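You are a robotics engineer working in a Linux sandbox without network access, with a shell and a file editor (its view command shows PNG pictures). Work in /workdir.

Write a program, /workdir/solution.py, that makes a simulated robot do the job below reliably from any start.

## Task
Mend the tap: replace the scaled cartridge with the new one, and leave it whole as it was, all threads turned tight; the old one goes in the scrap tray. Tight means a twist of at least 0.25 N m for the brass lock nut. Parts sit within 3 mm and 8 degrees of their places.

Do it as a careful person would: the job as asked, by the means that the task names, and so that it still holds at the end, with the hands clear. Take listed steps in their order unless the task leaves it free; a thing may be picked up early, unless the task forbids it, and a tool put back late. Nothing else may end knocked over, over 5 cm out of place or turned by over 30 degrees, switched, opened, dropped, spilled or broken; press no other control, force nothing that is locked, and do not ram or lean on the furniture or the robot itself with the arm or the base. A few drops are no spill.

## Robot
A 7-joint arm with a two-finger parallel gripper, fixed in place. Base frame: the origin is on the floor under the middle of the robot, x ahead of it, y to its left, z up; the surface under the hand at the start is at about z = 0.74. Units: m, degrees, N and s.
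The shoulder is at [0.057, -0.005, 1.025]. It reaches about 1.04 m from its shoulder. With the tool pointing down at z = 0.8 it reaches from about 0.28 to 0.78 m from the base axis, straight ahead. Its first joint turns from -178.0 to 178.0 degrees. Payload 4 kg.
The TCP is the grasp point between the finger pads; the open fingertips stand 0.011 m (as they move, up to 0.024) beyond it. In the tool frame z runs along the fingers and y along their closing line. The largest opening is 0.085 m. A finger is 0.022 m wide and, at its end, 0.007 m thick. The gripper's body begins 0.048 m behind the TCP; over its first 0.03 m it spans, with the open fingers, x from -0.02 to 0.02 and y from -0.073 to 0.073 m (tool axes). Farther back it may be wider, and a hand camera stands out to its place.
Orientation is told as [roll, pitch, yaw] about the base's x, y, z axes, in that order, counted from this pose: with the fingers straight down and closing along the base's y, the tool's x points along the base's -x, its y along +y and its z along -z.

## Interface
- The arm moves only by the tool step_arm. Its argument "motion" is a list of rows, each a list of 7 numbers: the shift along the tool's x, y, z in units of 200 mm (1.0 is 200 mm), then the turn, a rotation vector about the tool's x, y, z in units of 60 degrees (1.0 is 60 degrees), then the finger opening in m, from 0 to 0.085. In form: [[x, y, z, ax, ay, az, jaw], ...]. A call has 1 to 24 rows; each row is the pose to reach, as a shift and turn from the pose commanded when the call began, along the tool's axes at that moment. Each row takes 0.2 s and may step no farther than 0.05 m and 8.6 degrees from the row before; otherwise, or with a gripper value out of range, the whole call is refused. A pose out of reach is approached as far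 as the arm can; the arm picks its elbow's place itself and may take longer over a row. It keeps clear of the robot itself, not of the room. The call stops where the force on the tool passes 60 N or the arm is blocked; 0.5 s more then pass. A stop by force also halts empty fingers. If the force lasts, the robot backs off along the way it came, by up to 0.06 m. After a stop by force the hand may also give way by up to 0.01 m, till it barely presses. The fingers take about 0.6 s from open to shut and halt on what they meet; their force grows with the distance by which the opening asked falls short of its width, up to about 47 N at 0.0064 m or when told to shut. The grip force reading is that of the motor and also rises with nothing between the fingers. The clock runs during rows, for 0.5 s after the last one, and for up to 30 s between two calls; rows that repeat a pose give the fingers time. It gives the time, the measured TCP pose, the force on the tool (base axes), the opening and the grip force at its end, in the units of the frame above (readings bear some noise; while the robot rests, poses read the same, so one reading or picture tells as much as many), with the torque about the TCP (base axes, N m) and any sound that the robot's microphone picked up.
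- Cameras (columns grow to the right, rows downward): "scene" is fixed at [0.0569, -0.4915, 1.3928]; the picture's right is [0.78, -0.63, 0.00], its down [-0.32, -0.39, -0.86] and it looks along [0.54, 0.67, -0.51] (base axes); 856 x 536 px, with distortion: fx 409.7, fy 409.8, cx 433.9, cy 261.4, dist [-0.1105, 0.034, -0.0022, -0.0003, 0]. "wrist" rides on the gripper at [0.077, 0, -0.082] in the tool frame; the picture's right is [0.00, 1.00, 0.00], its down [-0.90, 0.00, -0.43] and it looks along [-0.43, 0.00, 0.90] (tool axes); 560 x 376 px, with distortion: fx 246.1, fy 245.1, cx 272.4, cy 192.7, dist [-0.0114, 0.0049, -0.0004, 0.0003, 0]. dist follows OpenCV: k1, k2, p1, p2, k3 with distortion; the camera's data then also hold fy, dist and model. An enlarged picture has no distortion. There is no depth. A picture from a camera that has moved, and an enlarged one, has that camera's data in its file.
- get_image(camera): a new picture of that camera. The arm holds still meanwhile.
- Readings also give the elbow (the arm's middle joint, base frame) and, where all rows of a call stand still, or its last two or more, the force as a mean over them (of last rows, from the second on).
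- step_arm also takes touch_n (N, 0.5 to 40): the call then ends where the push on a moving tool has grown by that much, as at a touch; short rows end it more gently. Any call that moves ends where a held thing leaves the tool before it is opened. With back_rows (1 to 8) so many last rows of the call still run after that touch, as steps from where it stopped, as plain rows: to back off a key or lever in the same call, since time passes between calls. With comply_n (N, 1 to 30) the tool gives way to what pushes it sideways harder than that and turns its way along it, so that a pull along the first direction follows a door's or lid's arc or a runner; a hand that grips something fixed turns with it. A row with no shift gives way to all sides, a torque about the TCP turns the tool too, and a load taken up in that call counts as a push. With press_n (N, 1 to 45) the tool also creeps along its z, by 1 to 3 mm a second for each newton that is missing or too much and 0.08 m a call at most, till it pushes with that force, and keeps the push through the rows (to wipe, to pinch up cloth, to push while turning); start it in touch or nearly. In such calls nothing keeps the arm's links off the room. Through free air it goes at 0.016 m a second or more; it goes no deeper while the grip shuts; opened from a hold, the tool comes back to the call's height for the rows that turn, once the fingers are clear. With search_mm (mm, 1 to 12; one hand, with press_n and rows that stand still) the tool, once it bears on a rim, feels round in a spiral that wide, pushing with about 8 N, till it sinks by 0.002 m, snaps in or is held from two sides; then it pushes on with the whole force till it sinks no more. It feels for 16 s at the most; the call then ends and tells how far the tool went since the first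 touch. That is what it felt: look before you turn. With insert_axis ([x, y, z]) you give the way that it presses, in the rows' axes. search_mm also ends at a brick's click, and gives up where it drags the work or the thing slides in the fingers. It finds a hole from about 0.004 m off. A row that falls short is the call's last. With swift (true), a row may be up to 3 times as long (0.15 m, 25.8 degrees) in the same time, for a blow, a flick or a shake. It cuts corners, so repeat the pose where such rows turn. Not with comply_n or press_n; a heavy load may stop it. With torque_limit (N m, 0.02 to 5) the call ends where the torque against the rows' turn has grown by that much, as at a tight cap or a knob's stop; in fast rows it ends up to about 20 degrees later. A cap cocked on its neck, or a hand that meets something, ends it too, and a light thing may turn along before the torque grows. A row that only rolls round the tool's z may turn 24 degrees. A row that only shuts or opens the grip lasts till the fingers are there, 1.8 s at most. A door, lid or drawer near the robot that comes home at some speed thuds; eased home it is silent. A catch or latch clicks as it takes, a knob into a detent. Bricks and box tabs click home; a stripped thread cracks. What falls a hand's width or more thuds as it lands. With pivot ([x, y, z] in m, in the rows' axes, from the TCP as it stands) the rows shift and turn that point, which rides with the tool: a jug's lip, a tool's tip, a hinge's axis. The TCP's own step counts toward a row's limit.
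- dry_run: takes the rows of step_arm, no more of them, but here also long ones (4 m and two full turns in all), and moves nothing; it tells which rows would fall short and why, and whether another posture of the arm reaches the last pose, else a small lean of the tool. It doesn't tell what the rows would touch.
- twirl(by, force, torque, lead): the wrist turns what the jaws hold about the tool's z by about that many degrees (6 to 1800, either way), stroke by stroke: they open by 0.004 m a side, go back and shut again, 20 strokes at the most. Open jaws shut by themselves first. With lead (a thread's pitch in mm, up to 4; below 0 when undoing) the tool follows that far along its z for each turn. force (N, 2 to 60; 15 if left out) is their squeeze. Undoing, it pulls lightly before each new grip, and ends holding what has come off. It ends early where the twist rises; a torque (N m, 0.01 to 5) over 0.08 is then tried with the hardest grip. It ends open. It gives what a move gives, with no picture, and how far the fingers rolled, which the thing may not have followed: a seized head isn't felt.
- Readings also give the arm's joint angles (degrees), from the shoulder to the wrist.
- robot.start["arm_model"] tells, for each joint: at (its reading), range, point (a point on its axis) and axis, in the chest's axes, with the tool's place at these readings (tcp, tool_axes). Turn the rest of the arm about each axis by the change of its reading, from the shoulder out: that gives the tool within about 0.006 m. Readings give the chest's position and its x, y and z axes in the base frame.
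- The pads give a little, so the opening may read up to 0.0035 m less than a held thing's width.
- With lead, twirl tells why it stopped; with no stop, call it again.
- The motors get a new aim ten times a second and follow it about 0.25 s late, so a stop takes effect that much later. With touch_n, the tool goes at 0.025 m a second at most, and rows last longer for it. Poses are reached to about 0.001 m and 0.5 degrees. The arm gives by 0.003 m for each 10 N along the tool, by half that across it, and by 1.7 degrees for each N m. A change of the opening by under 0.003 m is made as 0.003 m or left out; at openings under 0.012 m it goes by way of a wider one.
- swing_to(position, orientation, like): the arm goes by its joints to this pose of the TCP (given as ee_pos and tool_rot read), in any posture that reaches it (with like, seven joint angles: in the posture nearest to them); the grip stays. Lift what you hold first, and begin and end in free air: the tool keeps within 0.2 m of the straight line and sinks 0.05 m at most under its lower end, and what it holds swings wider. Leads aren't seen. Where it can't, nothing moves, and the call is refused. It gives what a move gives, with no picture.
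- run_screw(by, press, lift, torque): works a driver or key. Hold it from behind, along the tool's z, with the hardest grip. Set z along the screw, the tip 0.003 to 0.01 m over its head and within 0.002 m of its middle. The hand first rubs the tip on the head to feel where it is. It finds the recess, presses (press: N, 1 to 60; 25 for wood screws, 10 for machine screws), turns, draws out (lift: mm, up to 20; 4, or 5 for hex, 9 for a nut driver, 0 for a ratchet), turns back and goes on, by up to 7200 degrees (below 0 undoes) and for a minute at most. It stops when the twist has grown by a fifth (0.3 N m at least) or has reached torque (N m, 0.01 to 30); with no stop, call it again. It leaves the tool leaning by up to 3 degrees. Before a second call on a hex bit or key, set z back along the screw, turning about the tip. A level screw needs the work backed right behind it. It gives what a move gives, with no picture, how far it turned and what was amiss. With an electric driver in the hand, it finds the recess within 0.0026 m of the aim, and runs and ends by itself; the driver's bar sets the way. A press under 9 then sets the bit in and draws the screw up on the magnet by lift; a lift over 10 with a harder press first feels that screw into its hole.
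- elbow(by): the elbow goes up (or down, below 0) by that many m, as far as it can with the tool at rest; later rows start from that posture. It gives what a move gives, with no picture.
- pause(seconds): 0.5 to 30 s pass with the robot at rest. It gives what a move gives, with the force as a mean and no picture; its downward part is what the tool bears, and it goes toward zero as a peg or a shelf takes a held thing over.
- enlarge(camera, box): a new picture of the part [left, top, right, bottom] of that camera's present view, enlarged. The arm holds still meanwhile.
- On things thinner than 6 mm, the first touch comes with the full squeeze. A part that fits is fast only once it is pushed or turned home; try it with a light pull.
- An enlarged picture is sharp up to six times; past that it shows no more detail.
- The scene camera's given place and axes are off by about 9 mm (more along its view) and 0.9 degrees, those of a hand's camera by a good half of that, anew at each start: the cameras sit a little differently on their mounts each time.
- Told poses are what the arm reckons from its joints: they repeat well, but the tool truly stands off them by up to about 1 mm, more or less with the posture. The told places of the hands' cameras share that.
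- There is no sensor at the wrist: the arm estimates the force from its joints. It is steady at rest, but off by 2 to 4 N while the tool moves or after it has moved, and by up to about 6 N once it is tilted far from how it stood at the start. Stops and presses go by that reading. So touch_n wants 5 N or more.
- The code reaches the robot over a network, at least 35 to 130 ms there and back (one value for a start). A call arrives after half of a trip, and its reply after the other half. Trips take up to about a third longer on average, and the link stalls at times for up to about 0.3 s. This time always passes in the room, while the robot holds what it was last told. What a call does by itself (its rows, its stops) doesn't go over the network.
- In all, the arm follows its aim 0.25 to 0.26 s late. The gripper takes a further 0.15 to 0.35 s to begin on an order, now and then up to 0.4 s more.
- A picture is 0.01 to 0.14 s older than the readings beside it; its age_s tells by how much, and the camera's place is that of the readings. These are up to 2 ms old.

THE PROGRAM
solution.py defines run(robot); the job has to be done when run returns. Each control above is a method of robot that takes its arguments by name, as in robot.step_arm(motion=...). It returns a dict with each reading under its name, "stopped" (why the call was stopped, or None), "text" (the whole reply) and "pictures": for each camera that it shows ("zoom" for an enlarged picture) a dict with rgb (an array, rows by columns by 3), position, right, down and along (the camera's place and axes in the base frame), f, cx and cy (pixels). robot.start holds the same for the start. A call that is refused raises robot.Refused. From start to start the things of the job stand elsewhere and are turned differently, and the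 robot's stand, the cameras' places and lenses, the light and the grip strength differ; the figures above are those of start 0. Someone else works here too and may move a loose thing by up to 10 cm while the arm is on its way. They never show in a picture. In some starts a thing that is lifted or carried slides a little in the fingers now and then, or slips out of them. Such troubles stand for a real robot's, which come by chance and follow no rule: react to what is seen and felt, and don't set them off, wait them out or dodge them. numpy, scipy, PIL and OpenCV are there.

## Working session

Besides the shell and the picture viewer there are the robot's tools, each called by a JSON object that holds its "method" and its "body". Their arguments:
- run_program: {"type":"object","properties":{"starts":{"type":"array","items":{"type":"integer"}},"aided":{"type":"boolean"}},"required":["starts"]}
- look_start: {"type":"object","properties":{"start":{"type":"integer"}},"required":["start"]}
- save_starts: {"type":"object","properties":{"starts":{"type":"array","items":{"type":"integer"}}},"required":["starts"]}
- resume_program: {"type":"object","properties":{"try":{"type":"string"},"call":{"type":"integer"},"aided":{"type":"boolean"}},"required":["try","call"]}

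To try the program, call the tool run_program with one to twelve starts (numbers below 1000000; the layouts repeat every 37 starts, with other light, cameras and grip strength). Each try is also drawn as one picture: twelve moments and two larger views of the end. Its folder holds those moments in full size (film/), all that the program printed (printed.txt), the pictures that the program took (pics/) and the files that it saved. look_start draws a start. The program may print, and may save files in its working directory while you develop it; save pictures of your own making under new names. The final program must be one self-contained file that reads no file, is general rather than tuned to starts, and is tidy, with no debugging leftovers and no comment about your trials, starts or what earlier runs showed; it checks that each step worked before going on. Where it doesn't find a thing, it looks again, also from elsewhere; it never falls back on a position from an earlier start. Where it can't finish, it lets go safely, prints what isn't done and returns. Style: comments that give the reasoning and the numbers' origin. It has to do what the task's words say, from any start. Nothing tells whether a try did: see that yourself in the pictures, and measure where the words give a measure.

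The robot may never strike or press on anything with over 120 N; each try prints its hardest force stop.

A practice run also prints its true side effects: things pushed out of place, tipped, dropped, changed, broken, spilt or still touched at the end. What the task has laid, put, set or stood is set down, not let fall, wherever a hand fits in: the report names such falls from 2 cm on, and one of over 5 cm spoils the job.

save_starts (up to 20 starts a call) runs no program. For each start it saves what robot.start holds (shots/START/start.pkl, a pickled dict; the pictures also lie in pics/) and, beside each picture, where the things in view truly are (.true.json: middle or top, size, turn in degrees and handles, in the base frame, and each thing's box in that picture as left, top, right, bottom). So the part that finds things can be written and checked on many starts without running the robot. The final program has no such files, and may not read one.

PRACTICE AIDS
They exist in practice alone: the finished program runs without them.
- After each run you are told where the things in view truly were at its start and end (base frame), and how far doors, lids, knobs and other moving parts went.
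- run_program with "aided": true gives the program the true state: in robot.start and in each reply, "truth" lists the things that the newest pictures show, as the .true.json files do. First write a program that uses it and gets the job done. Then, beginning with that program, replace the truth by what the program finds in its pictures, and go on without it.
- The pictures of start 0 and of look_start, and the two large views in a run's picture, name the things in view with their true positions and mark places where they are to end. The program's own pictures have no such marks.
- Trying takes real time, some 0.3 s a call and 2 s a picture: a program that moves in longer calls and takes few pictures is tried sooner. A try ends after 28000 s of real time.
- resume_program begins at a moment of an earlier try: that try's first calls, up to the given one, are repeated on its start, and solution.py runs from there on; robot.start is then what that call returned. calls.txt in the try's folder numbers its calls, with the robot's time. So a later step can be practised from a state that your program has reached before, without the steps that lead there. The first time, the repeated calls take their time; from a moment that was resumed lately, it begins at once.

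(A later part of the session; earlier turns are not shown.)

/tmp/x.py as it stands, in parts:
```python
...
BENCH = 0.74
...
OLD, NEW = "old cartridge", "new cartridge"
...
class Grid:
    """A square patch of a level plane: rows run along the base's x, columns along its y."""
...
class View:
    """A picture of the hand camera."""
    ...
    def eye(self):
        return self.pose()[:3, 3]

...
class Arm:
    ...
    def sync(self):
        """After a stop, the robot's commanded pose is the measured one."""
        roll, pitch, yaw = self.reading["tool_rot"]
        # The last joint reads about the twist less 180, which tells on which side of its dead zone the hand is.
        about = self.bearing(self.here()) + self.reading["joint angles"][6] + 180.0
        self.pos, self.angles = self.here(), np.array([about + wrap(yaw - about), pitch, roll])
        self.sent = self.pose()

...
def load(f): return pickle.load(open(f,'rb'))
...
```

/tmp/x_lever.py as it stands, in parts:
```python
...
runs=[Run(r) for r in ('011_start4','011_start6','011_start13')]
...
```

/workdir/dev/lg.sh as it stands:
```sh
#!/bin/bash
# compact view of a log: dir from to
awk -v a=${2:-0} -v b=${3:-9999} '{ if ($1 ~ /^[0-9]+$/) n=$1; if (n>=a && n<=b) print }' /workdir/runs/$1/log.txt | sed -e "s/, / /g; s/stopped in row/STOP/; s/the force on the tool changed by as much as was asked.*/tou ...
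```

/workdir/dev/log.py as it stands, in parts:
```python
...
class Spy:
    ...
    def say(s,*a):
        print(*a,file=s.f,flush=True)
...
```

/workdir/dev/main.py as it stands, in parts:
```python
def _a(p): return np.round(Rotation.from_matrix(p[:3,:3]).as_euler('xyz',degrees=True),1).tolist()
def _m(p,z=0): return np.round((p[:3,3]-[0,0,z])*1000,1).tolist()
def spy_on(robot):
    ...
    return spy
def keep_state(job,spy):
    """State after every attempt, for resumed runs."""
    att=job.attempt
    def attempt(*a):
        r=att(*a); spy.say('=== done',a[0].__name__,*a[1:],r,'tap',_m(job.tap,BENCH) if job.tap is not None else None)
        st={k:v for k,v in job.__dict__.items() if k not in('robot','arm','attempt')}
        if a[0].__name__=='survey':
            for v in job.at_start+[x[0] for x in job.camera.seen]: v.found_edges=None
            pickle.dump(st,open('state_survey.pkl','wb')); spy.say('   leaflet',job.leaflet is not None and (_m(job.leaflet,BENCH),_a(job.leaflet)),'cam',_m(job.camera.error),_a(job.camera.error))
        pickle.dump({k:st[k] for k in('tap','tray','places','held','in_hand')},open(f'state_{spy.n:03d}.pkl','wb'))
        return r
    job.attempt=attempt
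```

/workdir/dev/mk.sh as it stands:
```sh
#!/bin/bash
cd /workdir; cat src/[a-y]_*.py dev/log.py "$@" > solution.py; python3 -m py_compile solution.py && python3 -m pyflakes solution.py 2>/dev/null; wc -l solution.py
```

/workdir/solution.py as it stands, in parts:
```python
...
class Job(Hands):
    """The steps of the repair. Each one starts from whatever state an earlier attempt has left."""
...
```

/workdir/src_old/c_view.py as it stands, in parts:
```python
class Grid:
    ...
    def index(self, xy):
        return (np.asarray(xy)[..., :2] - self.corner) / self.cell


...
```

{"method": "run_program", "body": {"starts": [0,4,6,24], "aided": true}}

```text
start 0: the program crashed; ended at 2 s after 1 calls; force stops 0; side effects: none; picture: runs/014_start0/film.png
truly, at the start (base frame, m): new cartridge middle [0.712, -0.084, 0.775], turned 90.0 degrees; chrome dome shroud middle [0.65, 0.05, 0.861], turned -90.0 degrees; chrome mixer lever middle [0.613, 0.05, 0.897], turned -90.0 degrees; scrap tray top [0.655, 0.228, 0.744], turned -104.0 degrees
truly, at the end (base frame, m): new cartridge middle [0.712, -0.084, 0.775], turned 90.0 degrees; chrome dome shroud middle [0.65, 0.05, 0.861], turned -90.0 degrees; chrome mixer lever middle [0.613, 0.05, 0.897], turned -90.0 degrees; scrap tray top [0.655, 0.228, 0.744], turned -104.0 degrees
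Traceback (most recent call last):
  File "solution.py", line 1453, in run
    spy=spy_on(robot); job=Job(spy); keep_state(job,spy); job.mend()
                                                          ~~~~~~~~^^
  File "solution.py", line 1378, in mend
    if not self.attempt(*step):
           ~~~~~~~~~~~~^^^^^^^
  File "solution.py", line 1444, in attempt
    r=att(*a); spy.say('=== done',a[0].__name__,*a[1:],r,'tap',_m(job.tap,BENCH) if job.tap is not None else None)
  File "solution.py", line 1356, in attempt
    step(*names)
    ~~~~^^^^^^^^
  File "solution.py", line 760, in survey
    views = [View(self.robot.start["pictures"]["wrist"], self.camera, arm.jaw), self.view_from(self.station(bearing, 0, side))]
                                                                                ~~~~~~~~~~~~~~^^^^^^^^^^^^^^^^^^^^^^^^^^^^^^^^
  File "solution.py", line 705, in view_from
    self.travel(station, None if self.held else 0.085)
    ~~~~~~~~~~~^^^^^^^^^^^^^^^^^^^^^^^^^^^^^^^^^^^^^^^
  File "solution.py", line 672, in travel
    self.go()
    ~~~~~~~^^
  File "solution.py", line 645, in go
    stopped = self.arm.run(**options)
  File "solution.py", line 594, in run
    self.reading = self.robot.step_arm(motion=rows, **options, **({"swift": True} if swift else {}))
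                   ~~~~~~~~~~~~~~~~~~~^^^^^^^^^^^^^^^^^^^^^^^^^^^^^^^^^^^^^^^^^^^^^^^^^^^^^^^^^^^^^^
  File "solution.py", line 1414, in call
    s.say(s.n,tag[0],f"t{r['time']} n{len(kw.get('motion',[]))} [{p[0]*1e3:.1f} {p[1]*1e3:.1f} {(p[2]-.74)*1e3:.1f}]",r['tool_rot'],'F',r.get('mean force',r['ft_force']),'Tz',r['ft_torque'][2],'op',round(r['opening']*1e3,1),round(r['grip_force']),'q7',round(r['joint angles'][6]),o or '',x or '')
    ~~~~~^^^^^^^^^^^^^^^^^^^^^^^^^^^^^^^^^^^^^^^^^^^^^^^^^^^^^^^^^^^^^^^^^^^^^^^^^^^^^^^^^^^^^^^^^^^^^^^^^^^^^^^^^^^^^^^^^^^^^^^^^^^^^^^^^^^^^^^^^^^^^^^^^^^^^^^^^^^^^^^^^^^^^^^^^^^^^^^^^^^^^^^^^^^^^^^^^^^^^^^^^^^^^^^^^^^^^^^^^^^^^^^^^^^^^^^^^^^^^^^^^^^^^^^^^^^^^^^^^^^^^^^^^^^^^^^^^^^^^^^^^^^^^^^
  File "solution.py", line 1394, in say
    print(*a,file=s.f,flush=True)
    ~~~~~^^^^^^^^^^^^^^^^^^^^^^^^
TypeError: spy_on.<locals>.pr() got an unexpected keyword argument 'file'

start 4: the program crashed; ended at 1 s after 1 calls; force stops 0; side effects: none; picture: runs/014_start4/film.png
truly, at the start (base frame, m): new cartridge middle [0.045, -0.679, 0.775], turned -105.0 degrees; chrome dome shroud middle [0.15, -0.55, 0.861], turned 180.0 degrees; chrome mixer lever middle [0.15, -0.513, 0.897], turned 180.0 degrees; scrap tray top [0.36, -0.493, 0.744], turned 143.0 degrees
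truly, at the end (base frame, m): new cartridge middle [0.045, -0.679, 0.775], turned -105.0 degrees; chrome dome shroud middle [0.15, -0.55, 0.861], turned 180.0 degrees; chrome mixer lever middle [0.15, -0.513, 0.897], turned 180.0 degrees; scrap tray top [0.36, -0.493, 0.744], turned 143.0 degrees
Traceback (most recent call last):
  File "solution.py", line 1453, in run
    spy=spy_on(robot); job=Job(spy); keep_state(job,spy); job.mend()
                                                          ~~~~~~~~^^
  File "solution.py", line 1378, in mend
    if not self.attempt(*step):
           ~~~~~~~~~~~~^^^^^^^
  File "solution.py", line 1444, in attempt
    r=att(*a); spy.say('=== done',a[0].__name__,*a[1:],r,'tap',_m(job.tap,BENCH) if job.tap is not None else None)
  File "solution.py", line 1356, in attempt
    step(*names)
    ~~~~^^^^^^^^
  File "solution.py", line 760, in survey
    views = [View(self.robot.start["pictures"]["wrist"], self.camera, arm.jaw), self.view_from(self.station(bearing, 0, side))]
                                                                                ~~~~~~~~~~~~~~^^^^^^^^^^^^^^^^^^^^^^^^^^^^^^^^
  File "solution.py", line 705, in view_from
    self.travel(station, None if self.held else 0.085)
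    ~~~~~~~~~~~^^^^^^^^^^^^^^^^^^^^^^^^^^^^^^^^^^^^^^^
  File "solution.py", line 672, in travel
    self.go()
    ~~~~~~~^^
  File "solution.py", line 645, in go
    stopped = self.arm.run(**options)
  File "solution.py", line 594, in run
    self.reading = self.robot.step_arm(motion=rows, **options, **({"swift": True} if swift else {}))
                   ~~~~~~~~~~~~~~~~~~~^^^^^^^^^^^^^^^^^^^^^^^^^^^^^^^^^^^^^^^^^^^^^^^^^^^^^^^^^^^^^^
  File "solution.py", line 1414, in call
    s.say(s.n,tag[0],f"t{r['time']} n{len(kw.get('motion',[]))} [{p[0]*1e3:.1f} {p[1]*1e3:.1f} {(p[2]-.74)*1e3:.1f}]",r['tool_rot'],'F',r.get('mean force',r['ft_force']),'Tz',r['ft_torque'][2],'op',round(r['opening']*1e3,1),round(r['grip_force']),'q7',round(r['joint angles'][6]),o or '',x or '')
    ~~~~~^^^^^^^^^^^^^^^^^^^^^^^^^^^^^^^^^^^^^^^^^^^^^^^^^^^^^^^^^^^^^^^^^^^^^^^^^^^^^^^^^^^^^^^^^^^^^^^^^^^^^^^^^^^^^^^^^^^^^^^^^^^^^^^^^^^^^^^^^^^^^^^^^^^^^^^^^^^^^^^^^^^^^^^^^^^^^^^^^^^^^^^^^^^^^^^^^^^^^^^^^^^^^^^^^^^^^^^^^^^^^^^^^^^^^^^^^^^^^^^^^^^^^^^^^^^^^^^^^^^^^^^^^^^^^^^^^^^^^^^^^^^^^^^
  File "solution.py", line 1394, in say
    print(*a,file=s.f,flush=True)
    ~~~~~^^^^^^^^^^^^^^^^^^^^^^^^
TypeError: spy_on.<locals>.pr() got an unexpected keyword argument 'file'

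start 6: the program crashed; ended at 2 s after 1 calls; force stops 0; side effects: none; picture: runs/014_start6/film.png
truly, at the start (base frame, m): new cartridge middle [0.7, -0.126, 0.775], turned 129.0 degrees; chrome dome shroud middle [0.6, 0.0, 0.861], turned -90.0 degrees; chrome mixer lever middle [0.563, 0.0, 0.897], turned -90.0 degrees; scrap tray top [0.609, 0.198, 0.744], turned -53.0 degrees; scrap tray middle [0.609, 0.198, 0.755], turned -53.0 degrees
truly, at the end (base frame, m): new cartridge middle [0.7, -0.126, 0.775], turned 129.0 degrees; chrome dome shroud middle [0.6, 0.0, 0.861], turned -90.0 degrees; chrome mixer lever middle [0.563, 0.0, 0.897], turned -90.0 degrees; scrap tray top [0.609, 0.198, 0.744], turned -53.0 degrees; scrap tray middle [0.609, 0.198, 0.755], turned -53.0 degrees
Traceback (most recent call last):
  File "solution.py", line 1453, in run
    spy=spy_on(robot); job=Job(spy); keep_state(job,spy); job.mend()
                                                          ~~~~~~~~^^
  File "solution.py", line 1378, in mend
    if not self.attempt(*step):
           ~~~~~~~~~~~~^^^^^^^
  File "solution.py", line 1444, in attempt
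    r=att(*a); spy.say('=== done',a[0].__name__,*a[1:],r,'tap',_m(job.tap,BENCH) if job.tap is not None else None)
  File "solution.py", line 1356, in attempt
    step(*names)
    ~~~~^^^^^^^^
  File "solution.py", line 760, in survey
    views = [View(self.robot.start["pictures"]["wrist"], self.camera, arm.jaw), self.view_from(self.station(bearing, 0, side))]
                                                                                ~~~~~~~~~~~~~~^^^^^^^^^^^^^^^^^^^^^^^^^^^^^^^^
  File "solution.py", line 705, in view_from
    self.travel(station, None if self.held else 0.085)
    ~~~~~~~~~~~^^^^^^^^^^^^^^^^^^^^^^^^^^^^^^^^^^^^^^^
  File "solution.py", line 672, in travel
    self.go()
    ~~~~~~~^^
  File "solution.py", line 645, in go
    stopped = self.arm.run(**options)
  File "solution.py", line 594, in run
    self.reading = self.robot.step_arm(motion=rows, **options, **({"swift": True} if swift else {}))
                   ~~~~~~~~~~~~~~~~~~~^^^^^^^^^^^^^^^^^^^^^^^^^^^^^^^^^^^^^^^^^^^^^^^^^^^^^^^^^^^^^^
  File "solution.py", line 1414, in call
    s.say(s.n,tag[0],f"t{r['time']} n{len(kw.get('motion',[]))} [{p[0]*1e3:.1f} {p[1]*1e3:.1f} {(p[2]-.74)*1e3:.1f}]",r['tool_rot'],'F',r.get('mean force',r['ft_force']),'Tz',r['ft_torque'][2],'op',round(r['opening']*1e3,1),round(r['grip_force']),'q7',round(r['joint angles'][6]),o or '',x or '')
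    ~~~~~^^^^^^^^^^^^^^^^^^^^^^^^^^^^^^^^^^^^^^^^^^^^^^^^^^^^^^^^^^^^^^^^^^^^^^^^^^^^^^^^^^^^^^^^^^^^^^^^^^^^^^^^^^^^^^^^^^^^^^^^^^^^^^^^^^^^^^^^^^^^^^^^^^^^^^^^^^^^^^^^^^^^^^^^^^^^^^^^^^^^^^^^^^^^^^^^^^^^^^^^^^^^^^^^^^^^^^^^^^^^^^^^^^^^^^^^^^^^^^^^^^^^^^^^^^^^^^^^^^^^^^^^^^^^^^^^^^^^^^^^^^^^^^^
  File "solution.py", line 1394, in say
    print(*a,file=s.f,flush=True)
    ~~~~~^^^^^^^^^^^^^^^^^^^^^^^^
TypeError: spy_on.<locals>.pr() got an unexpected keyword argument 'file'

start 24: the program crashed; ended at 2 s after 1 calls; force stops 0; side effects: none; picture: runs/014_start24/film.png
truly, at the start (base frame, m): new cartridge middle [0.686, -0.151, 0.775], turned 10.0 degrees; chrome dome shroud middle [0.75, 0.0, 0.861], turned -90.0 degrees; chrome mixer lever middle [0.713, 0.0, 0.897], turned -90.0 degrees; scrap tray top [0.707, 0.262, 0.744], turned -103.0 degrees
truly, at the end (base frame, m): new cartridge middle [0.686, -0.151, 0.775], turned 10.0 degrees; chrome dome shroud middle [0.75, 0.0, 0.861], turned -90.0 degrees; chrome mixer lever middle [0.713, 0.0, 0.897], turned -90.0 degrees; scrap tray top [0.707, 0.262, 0.744], turned -103.0 degrees
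Traceback (most recent call last):
  File "solution.py", line 1453, in run
    spy=spy_on(robot); job=Job(spy); keep_state(job,spy); job.mend()
                                                          ~~~~~~~~^^
  File "solution.py", line 1378, in mend
    if not self.attempt(*step):
           ~~~~~~~~~~~~^^^^^^^
  File "solution.py", line 1444, in attempt
    r=att(*a); spy.say('=== done',a[0].__name__,*a[1:],r,'tap',_m(job.tap,BENCH) if job.tap is not None else None)
  File "solution.py", line 1356, in attempt
    step(*names)
    ~~~~^^^^^^^^
  File "solution.py", line 760, in survey
    views = [View(self.robot.start["pictures"]["wrist"], self.camera, arm.jaw), self.view_from(self.station(bearing, 0, side))]
                                                                                ~~~~~~~~~~~~~~^^^^^^^^^^^^^^^^^^^^^^^^^^^^^^^^
  File "solution.py", line 705, in view_from
    self.travel(station, None if self.held else 0.085)
    ~~~~~~~~~~~^^^^^^^^^^^^^^^^^^^^^^^^^^^^^^^^^^^^^^^
  File "solution.py", line 672, in travel
    self.go()
    ~~~~~~~^^
  File "solution.py", line 645, in go
    stopped = self.arm.run(**options)
  File "solution.py", line 594, in run
    self.reading = self.robot.step_arm(motion=rows, **options, **({"swift": True} if swift else {}))
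                   ~~~~~~~~~~~~~~~~~~~^^^^^^^^^^^^^^^^^^^^^^^^^^^^^^^^^^^^^^^^^^^^^^^^^^^^^^^^^^^^^^
  File "solution.py", line 1414, in call
    s.say(s.n,tag[0],f"t{r['time']} n{len(kw.get('motion',[]))} [{p[0]*1e3:.1f} {p[1]*1e3:.1f} {(p[2]-.74)*1e3:.1f}]",r['tool_rot'],'F',r.get('mean force',r['ft_force']),'Tz',r['ft_torque'][2],'op',round(r['opening']*1e3,1),round(r['grip_force']),'q7',round(r['joint angles'][6]),o or '',x or '')
    ~~~~~^^^^^^^^^^^^^^^^^^^^^^^^^^^^^^^^^^^^^^^^^^^^^^^^^^^^^^^^^^^^^^^^^^^^^^^^^^^^^^^^^^^^^^^^^^^^^^^^^^^^^^^^^^^^^^^^^^^^^^^^^^^^^^^^^^^^^^^^^^^^^^^^^^^^^^^^^^^^^^^^^^^^^^^^^^^^^^^^^^^^^^^^^^^^^^^^^^^^^^^^^^^^^^^^^^^^^^^^^^^^^^^^^^^^^^^^^^^^^^^^^^^^^^^^^^^^^^^^^^^^^^^^^^^^^^^^^^^^^^^^^^^^^^^
  File "solution.py", line 1394, in say
    print(*a,file=s.f,flush=True)
    ~~~~~^^^^^^^^^^^^^^^^^^^^^^^^
TypeError: spy_on.<locals>.pr() got an unexpected keyword argument 'file'
```

```bash
cd /workdir && sed -i 's/        print(\*a,file=s.f,flush=True)/        s.f.write(" ".join(str(x) for x in a)+"\\n"); s.f.flush()/' dev/log.py && cat > dev/full.py <<'EOF'
def guarded(spy,f):
    import traceback
    try: f()
    except Exception as e:
        spy.say(traceback.format_exc()); print('CRASH',repr(e)[:200])
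def run(robot):
    spy=spy_on(robot); job=Job(spy); keep_state(job,spy); guarded(spy,job.mend)
EOF
dev/mk.sh dev/main.py dev/full.py; grep -n "def say" -A2 solution.py
```

```text
1458 solution.py
1393:    def say(s,*a):
1394-        s.f.write(" ".join(str(x) for x in a)+"\n"); s.f.flush()
1395-    def keep(s,r,name):
```

{"method": "run_program", "body": {"starts": [0,4,24], "aided": true}}

```text
start 0: the program ran to its end; ended at 14 s after 11 calls; force stops 0; side effects: none; picture: runs/015_start0/film.png
truly, at the start (base frame, m): new cartridge middle [0.712, -0.084, 0.775], turned 90.0 degrees; chrome dome shroud middle [0.65, 0.05, 0.861], turned -90.0 degrees; chrome mixer lever middle [0.613, 0.05, 0.897], turned -90.0 degrees; scrap tray top [0.655, 0.228, 0.744], turned -104.0 degrees
truly, at the end (base frame, m): new cartridge middle [0.712, -0.084, 0.775], turned 90.0 degrees; chrome dome shroud middle [0.65, 0.05, 0.861], turned -90.0 degrees; chrome mixer lever middle [0.613, 0.05, 0.897], turned -90.0 degrees; scrap tray top [0.655, 0.228, 0.744], turned -104.0 degrees; scrap tray middle [0.655, 0.228, 0.755], turned -104.0 degrees
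[11] CRASH PicklingError("Can't pickle <class '<run_path>.Camera'>: import of module '<run_path>' failed")

start 4: the program ran to its end; ended at 13 s after 11 calls; force stops 0; side effects: none; picture: runs/015_start4/film.png
truly, at the start (base frame, m): new cartridge middle [0.045, -0.679, 0.775], turned -105.0 degrees; chrome dome shroud middle [0.15, -0.55, 0.861], turned 180.0 degrees; chrome mixer lever middle [0.15, -0.513, 0.897], turned 180.0 degrees; scrap tray top [0.36, -0.493, 0.744], turned 143.0 degrees
truly, at the end (base frame, m): new cartridge middle [0.045, -0.679, 0.775], turned -105.0 degrees; chrome dome shroud middle [0.15, -0.55, 0.861], turned 180.0 degrees; chrome mixer lever middle [0.15, -0.513, 0.897], turned 180.0 degrees; scrap tray top [0.36, -0.493, 0.744], turned 143.0 degrees; scrap tray middle [0.36, -0.493, 0.755], turned 143.0 degrees; mixer tap leaflet middle [0.018, -0.841, 0.873], turned -179.0 degrees
[11] CRASH PicklingError("Can't pickle <class '<run_path>.Camera'>: import of module '<run_path>' failed")

start 24: the program ran to its end; ended at 15 s after 11 calls; force stops 0; side effects: none; picture: runs/015_start24/film.png
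truly, at the start (base frame, m): new cartridge middle [0.686, -0.151, 0.775], turned 10.0 degrees; chrome dome shroud middle [0.75, 0.0, 0.861], turned -90.0 degrees; chrome mixer lever middle [0.713, 0.0, 0.897], turned -90.0 degrees; scrap tray top [0.707, 0.262, 0.744], turned -103.0 degrees
truly, at the end (base frame, m): new cartridge middle [0.686, -0.151, 0.775], turned 10.0 degrees; chrome dome shroud middle [0.75, 0.0, 0.861], turned -90.0 degrees; chrome mixer lever middle [0.713, 0.0, 0.897], turned -90.0 degrees; scrap tray top [0.707, 0.262, 0.744], turned -103.0 degrees; scrap tray middle [0.707, 0.262, 0.755], turned -103.0 degrees; mixer tap leaflet middle [1.021, -0.167, 0.873], turned -88.0 degrees
[11] CRASH PicklingError("Can't pickle <class '<run_path>.Camera'>: import of module '<run_path>' failed")
```

```bash
cd /workdir && python3 - <<'EOF'
p='dev/main.py'; s=open(p).read()
s=s[:s.index('def keep_state')]+'''def keep_state(job,spy):
    """State after every attempt, for resumed runs."""
    att=job.attempt
    def attempt(*a):
        r=att(*a); spy.say('=== done',a[0].__name__,*a[1:],r,'tap',_m(job.tap,BENCH) if job.tap is not None else None)
        if a[0].__name__=='survey' and r:
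            st=dict(err=job.camera.error,in_tool=job.camera.in_tool,wood=job.colours.wood,at_start=[(v.picture,v.opening) for v in job.at_start],stations=job.stations,
                    grid=(job.inland[0].corner,job.inland[0].cell),inland=job.inland[1],leaflet=job.leaflet,first=job.latest.picture,shoulder=job.arm.shoulder,
                    start={k:v for k,v in spy.start.items() if k not in('pictures','truth')})
            pickle.dump(st,open('state_survey.pkl','wb')); spy.say('   leaflet',job.leaflet is not None and (_m(job.leaflet,BENCH),_a(job.leaflet)),'cam',_m(job.camera.error),_a(job.camera.error),'new',job.places.get(NEW,np.eye(4))[:2,3])
        pickle.dump({k:getattr(job,k) for k in('tap','tray','places','held','in_hand')},open(f'state_{spy.n:03d}.pkl','wb'))
        return r
    job.attempt=attempt
def revive(spy,folder,n,now=True):
    """A Job as it was after call n of an earlier try."""
    st=pickle.load(open(f'/workdir/runs/{folder}/state_survey.pkl','rb')); real=spy.start
    spy.start=dict(st['start'],pictures={'wrist':st['first']}); job=Job(spy); spy.start=real
    job.camera.error=st['err']; job.colours.wood=st['wood']; job.stations=st['stations']; job.leaflet=st['leaflet']
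    job.at_start=[View(p,job.camera,o) for p,o in st['at_start']]
    g=Grid((0,0),0.7,st['grid'][1]); g=Grid(st['grid'][0]-g.corner,0.7,g.cell); job.inland=(g,st['inland'])
    job.__dict__.update(pickle.load(open(f'/workdir/runs/{folder}/state_{n:03d}.pkl','rb')))
    if now:
        job.arm.reading=real if 'ee_pos' in real else spy.pause(seconds=0.5); job.arm.sync(); job.arm.jaw=0.0 if job.held else min(0.085,job.arm.reading['opening'])
    return job
def guarded(spy,f):
    import traceback
    try: f()
    except Exception as e:
        spy.say(traceback.format_exc()); print('CRASH',repr(e)[:200])
'''
open(p,'w').write(s)
open('dev/full.py','w').write('''def run(robot):
    spy=spy_on(robot); job=Job(spy); keep_state(job,spy); guarded(spy,job.mend)
''')
EOF
dev/mk.sh dev/main.py dev/full.py; dev/lg.sh 015_start24 0 11 | head -30
```

```text
1470 solution.py
1 survey t2.3 n7 [540.1 95.9 399.5] [0.2 -0.1 -78.7] F [0.49 -2.01 -0.4] Tz 0.01 op 85.1 0 q7 73  
   fit WHOLE_TAP 0.34 [751.4 -1.8 0] [0 0 179.4] 2791
3 survey t5.7 n8 [515.2 181.9 400.0] [-0.1 15.2 -158.1] F [-0.92 -2.93 0.2] Tz 0.14 op 85.1 0 q7 -7  
5 survey t7.5 n5 [549.9 -2.4 400.6] [0 27.9 179.5] F [-0.93 -2.67 0.83] Tz 0.07 op 85.1 0 q7 1  
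7 survey t9.3 n5 [513.2 -185.5 400.0] [-0.1 15.1 157.9] F [-0.11 -3.22 0.4] Tz 0.1 op 85.1 0 q7 -4  
9 hover t11.7 n7 [674.3 -0.9 268.8] [-0.1 0.1 179.4] F [-0.29 -1.01 -1.2] Tz 0.01 op 85.1 0 q7 -12  
   fit WHOLE_TAP 0.57 [749.4 1.1 0] [0 0 -179.9] 2043
   fit TRAY 0.43 [706.1 264.3 0] [0 0 76.1] 1749
   fit TRAY 0.4 [707.1 263.7 0] [0 0 76.1] 1784
   fit TRAY 0.42 [705.5 263.5 0] [0 0 77.3] 1589
   fit TRAY 0.42 [706.8 263.4 0] [0 0 78.7] 2219
=== done survey True tap [749.4 1.1 0]
Traceback (most recent call last):
  File "solution.py" line 1454 in guarded
    try: f()
         ~^^
  File "solution.py" line 1378 in mend
    if not self.attempt(*step):
           ~~~~~~~~~~~~^^^^^^^
  File "solution.py" line 1448 in attempt
    pickle.dump(st,open('state_survey.pkl','wb')); spy.say('   leaflet',job.leaflet is not None and (_m(job.leaflet,BENCH),_a(job.leaflet)),'cam',_m(job.camera.error),_a(job.camera.error))
    ~~~~~~~~~~~^^^^^^^^^^^^^^^^^^^^^^^^^^^^^^^^^^
_pickle.PicklingError: Can't pickle <class '<run_path>.Camera'>: import of module '<run_path>' failed

>>> CRASH PicklingError("Can't pickle <class '<run_path>.Camera'>: import of module '<run_path>' failed")
```

{"method": "run_program", "body": {"starts": [0,4,24], "aided": true}}

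```text
start 0: the program ran to its end; ended at 788 s after 487 calls; force stops 0; side effects: none; picture: runs/016_start0/film.png
truly, at the start (base frame, m): new cartridge middle [0.712, -0.084, 0.775], turned 90.0 degrees; chrome dome shroud middle [0.65, 0.05, 0.861], turned -90.0 degrees; chrome mixer lever middle [0.613, 0.05, 0.897], turned -90.0 degrees; scrap tray top [0.655, 0.228, 0.744], turned -104.0 degrees
truly, at the end (base frame, m): new cartridge middle [0.648, 0.05, 0.86], turned -91.0 degrees; brass lock nut middle [0.65, 0.05, 0.856], turned 124.0 degrees; chrome dome shroud middle [0.65, 0.05, 0.861], turned -86.0 degrees; chrome mixer lever middle [0.591, -0.201, 0.753], turned -129.0 degrees; scaled cartridge middle [0.658, 0.228, 0.779], turned -79.0 degrees; scrap tray top [0.655, 0.228, 0.744], turned -104.0 degrees; scrap tray middle [0.655, 0.228, 0.755], turned -104.0 degrees; mixer tap leaflet middle [0.903, -0.266, 0.873], turned -94.0 degrees
[95] Setback: the nut is no longer where it was.
solution.py:855: UserWarning: Gimbal lock detected. Setting third angle to zero since it is not possible to uniquely determine all angles.
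  pose, share = best_fit([view], part.shape, self.rest_poses(name, xy), 0.032, [0, 1, 5], tries=10)
[172] Setback: stopped in row 2: the held thing left the tool; the commanded pose is now the measured one.
[234] Setback: the shroud can't be brought square into the fingers.
[297] Setback: the shroud can't be brought square into the fingers.
[362] Setback: the shroud can't be brought square into the fingers.
[397] Setback: stopped in row 3: it sank and bears again, or is held from two sides; the commanded pose is now the measured one.
[422] Setback: stopped in row 3: it sank and bears again, or is held from two sides; the commanded pose is now the measured one.
[447] Setback: stopped in row 3: it sank and bears again, or is held from two sides; the commanded pose is now the measured one.
[467] Setback: the lever slipped out of the fingers.
[486] Setback: the lever slipped out of the fingers.
[487] Not done: put the lever on; check the tap.

start 4: the program ran to its end; ended at 315 s after 168 calls; force stops 0; side effects: none; picture: runs/016_start4/film.png
truly, at the start (base frame, m): new cartridge middle [0.045, -0.679, 0.775], turned -105.0 degrees; chrome dome shroud middle [0.15, -0.55, 0.861], turned 180.0 degrees; chrome mixer lever middle [0.15, -0.513, 0.897], turned 180.0 degrees; scrap tray top [0.36, -0.493, 0.744], turned 143.0 degrees
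truly, at the end (base frame, m): chrome dome shroud middle [0.15, -0.55, 0.861], turned -180.0 degrees; chrome mixer lever middle [0.15, -0.513, 0.897], turned -180.0 degrees; scaled cartridge middle [0.359, -0.494, 0.779], turned -158.0 degrees; scrap tray top [0.36, -0.493, 0.744], turned 143.0 degrees; scrap tray middle [0.36, -0.493, 0.755], turned 143.0 degrees; mixer tap leaflet middle [0.018, -0.841, 0.873], turned -179.0 degrees
[168] The tap is mended, and the old cartridge is in the tray.

start 24: the program ran to its end; ended at 90 s after 51 calls; force stops 0; side effects: none; picture: runs/016_start24/film.png
truly, at the start (base frame, m): new cartridge middle [0.686, -0.151, 0.775], turned 10.0 degrees; chrome dome shroud middle [0.75, 0.0, 0.861], turned -90.0 degrees; chrome mixer lever middle [0.713, 0.0, 0.897], turned -90.0 degrees; scrap tray top [0.707, 0.262, 0.744], turned -103.0 degrees
truly, at the end (base frame, m): new cartridge middle [0.686, -0.151, 0.775], turned 10.0 degrees; chrome dome shroud middle [0.75, 0.0, 0.861], turned -90.0 degrees; chrome mixer lever middle [0.713, 0.0, 0.897], turned -90.0 degrees; scrap tray top [0.707, 0.262, 0.744], turned -103.0 degrees; scrap tray middle [0.707, 0.262, 0.755], turned -103.0 degrees; mixer tap leaflet middle [1.021, -0.167, 0.873], turned -88.0 degrees
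[17] Setback: stopped in row 5: the arm was blocked; the commanded pose is now the measured one.
[25] Setback: stopped in row 5: the arm was blocked; the commanded pose is now the measured one.
[33] Setback: stopped in row 5: the arm was blocked; the commanded pose is now the measured one.
[41] Setback: stopped in row 5: the arm was blocked; the commanded pose is now the measured one.
[49] Setback: stopped in row 5: the arm was blocked; the commanded pose is now the measured one.
[51] Not done: take the lever off; take the shroud off; take the nut off; put the old cartridge in the tray; put the new cartridge on; put the nut on; put the shroud on; put the lever on; check the tap.
```

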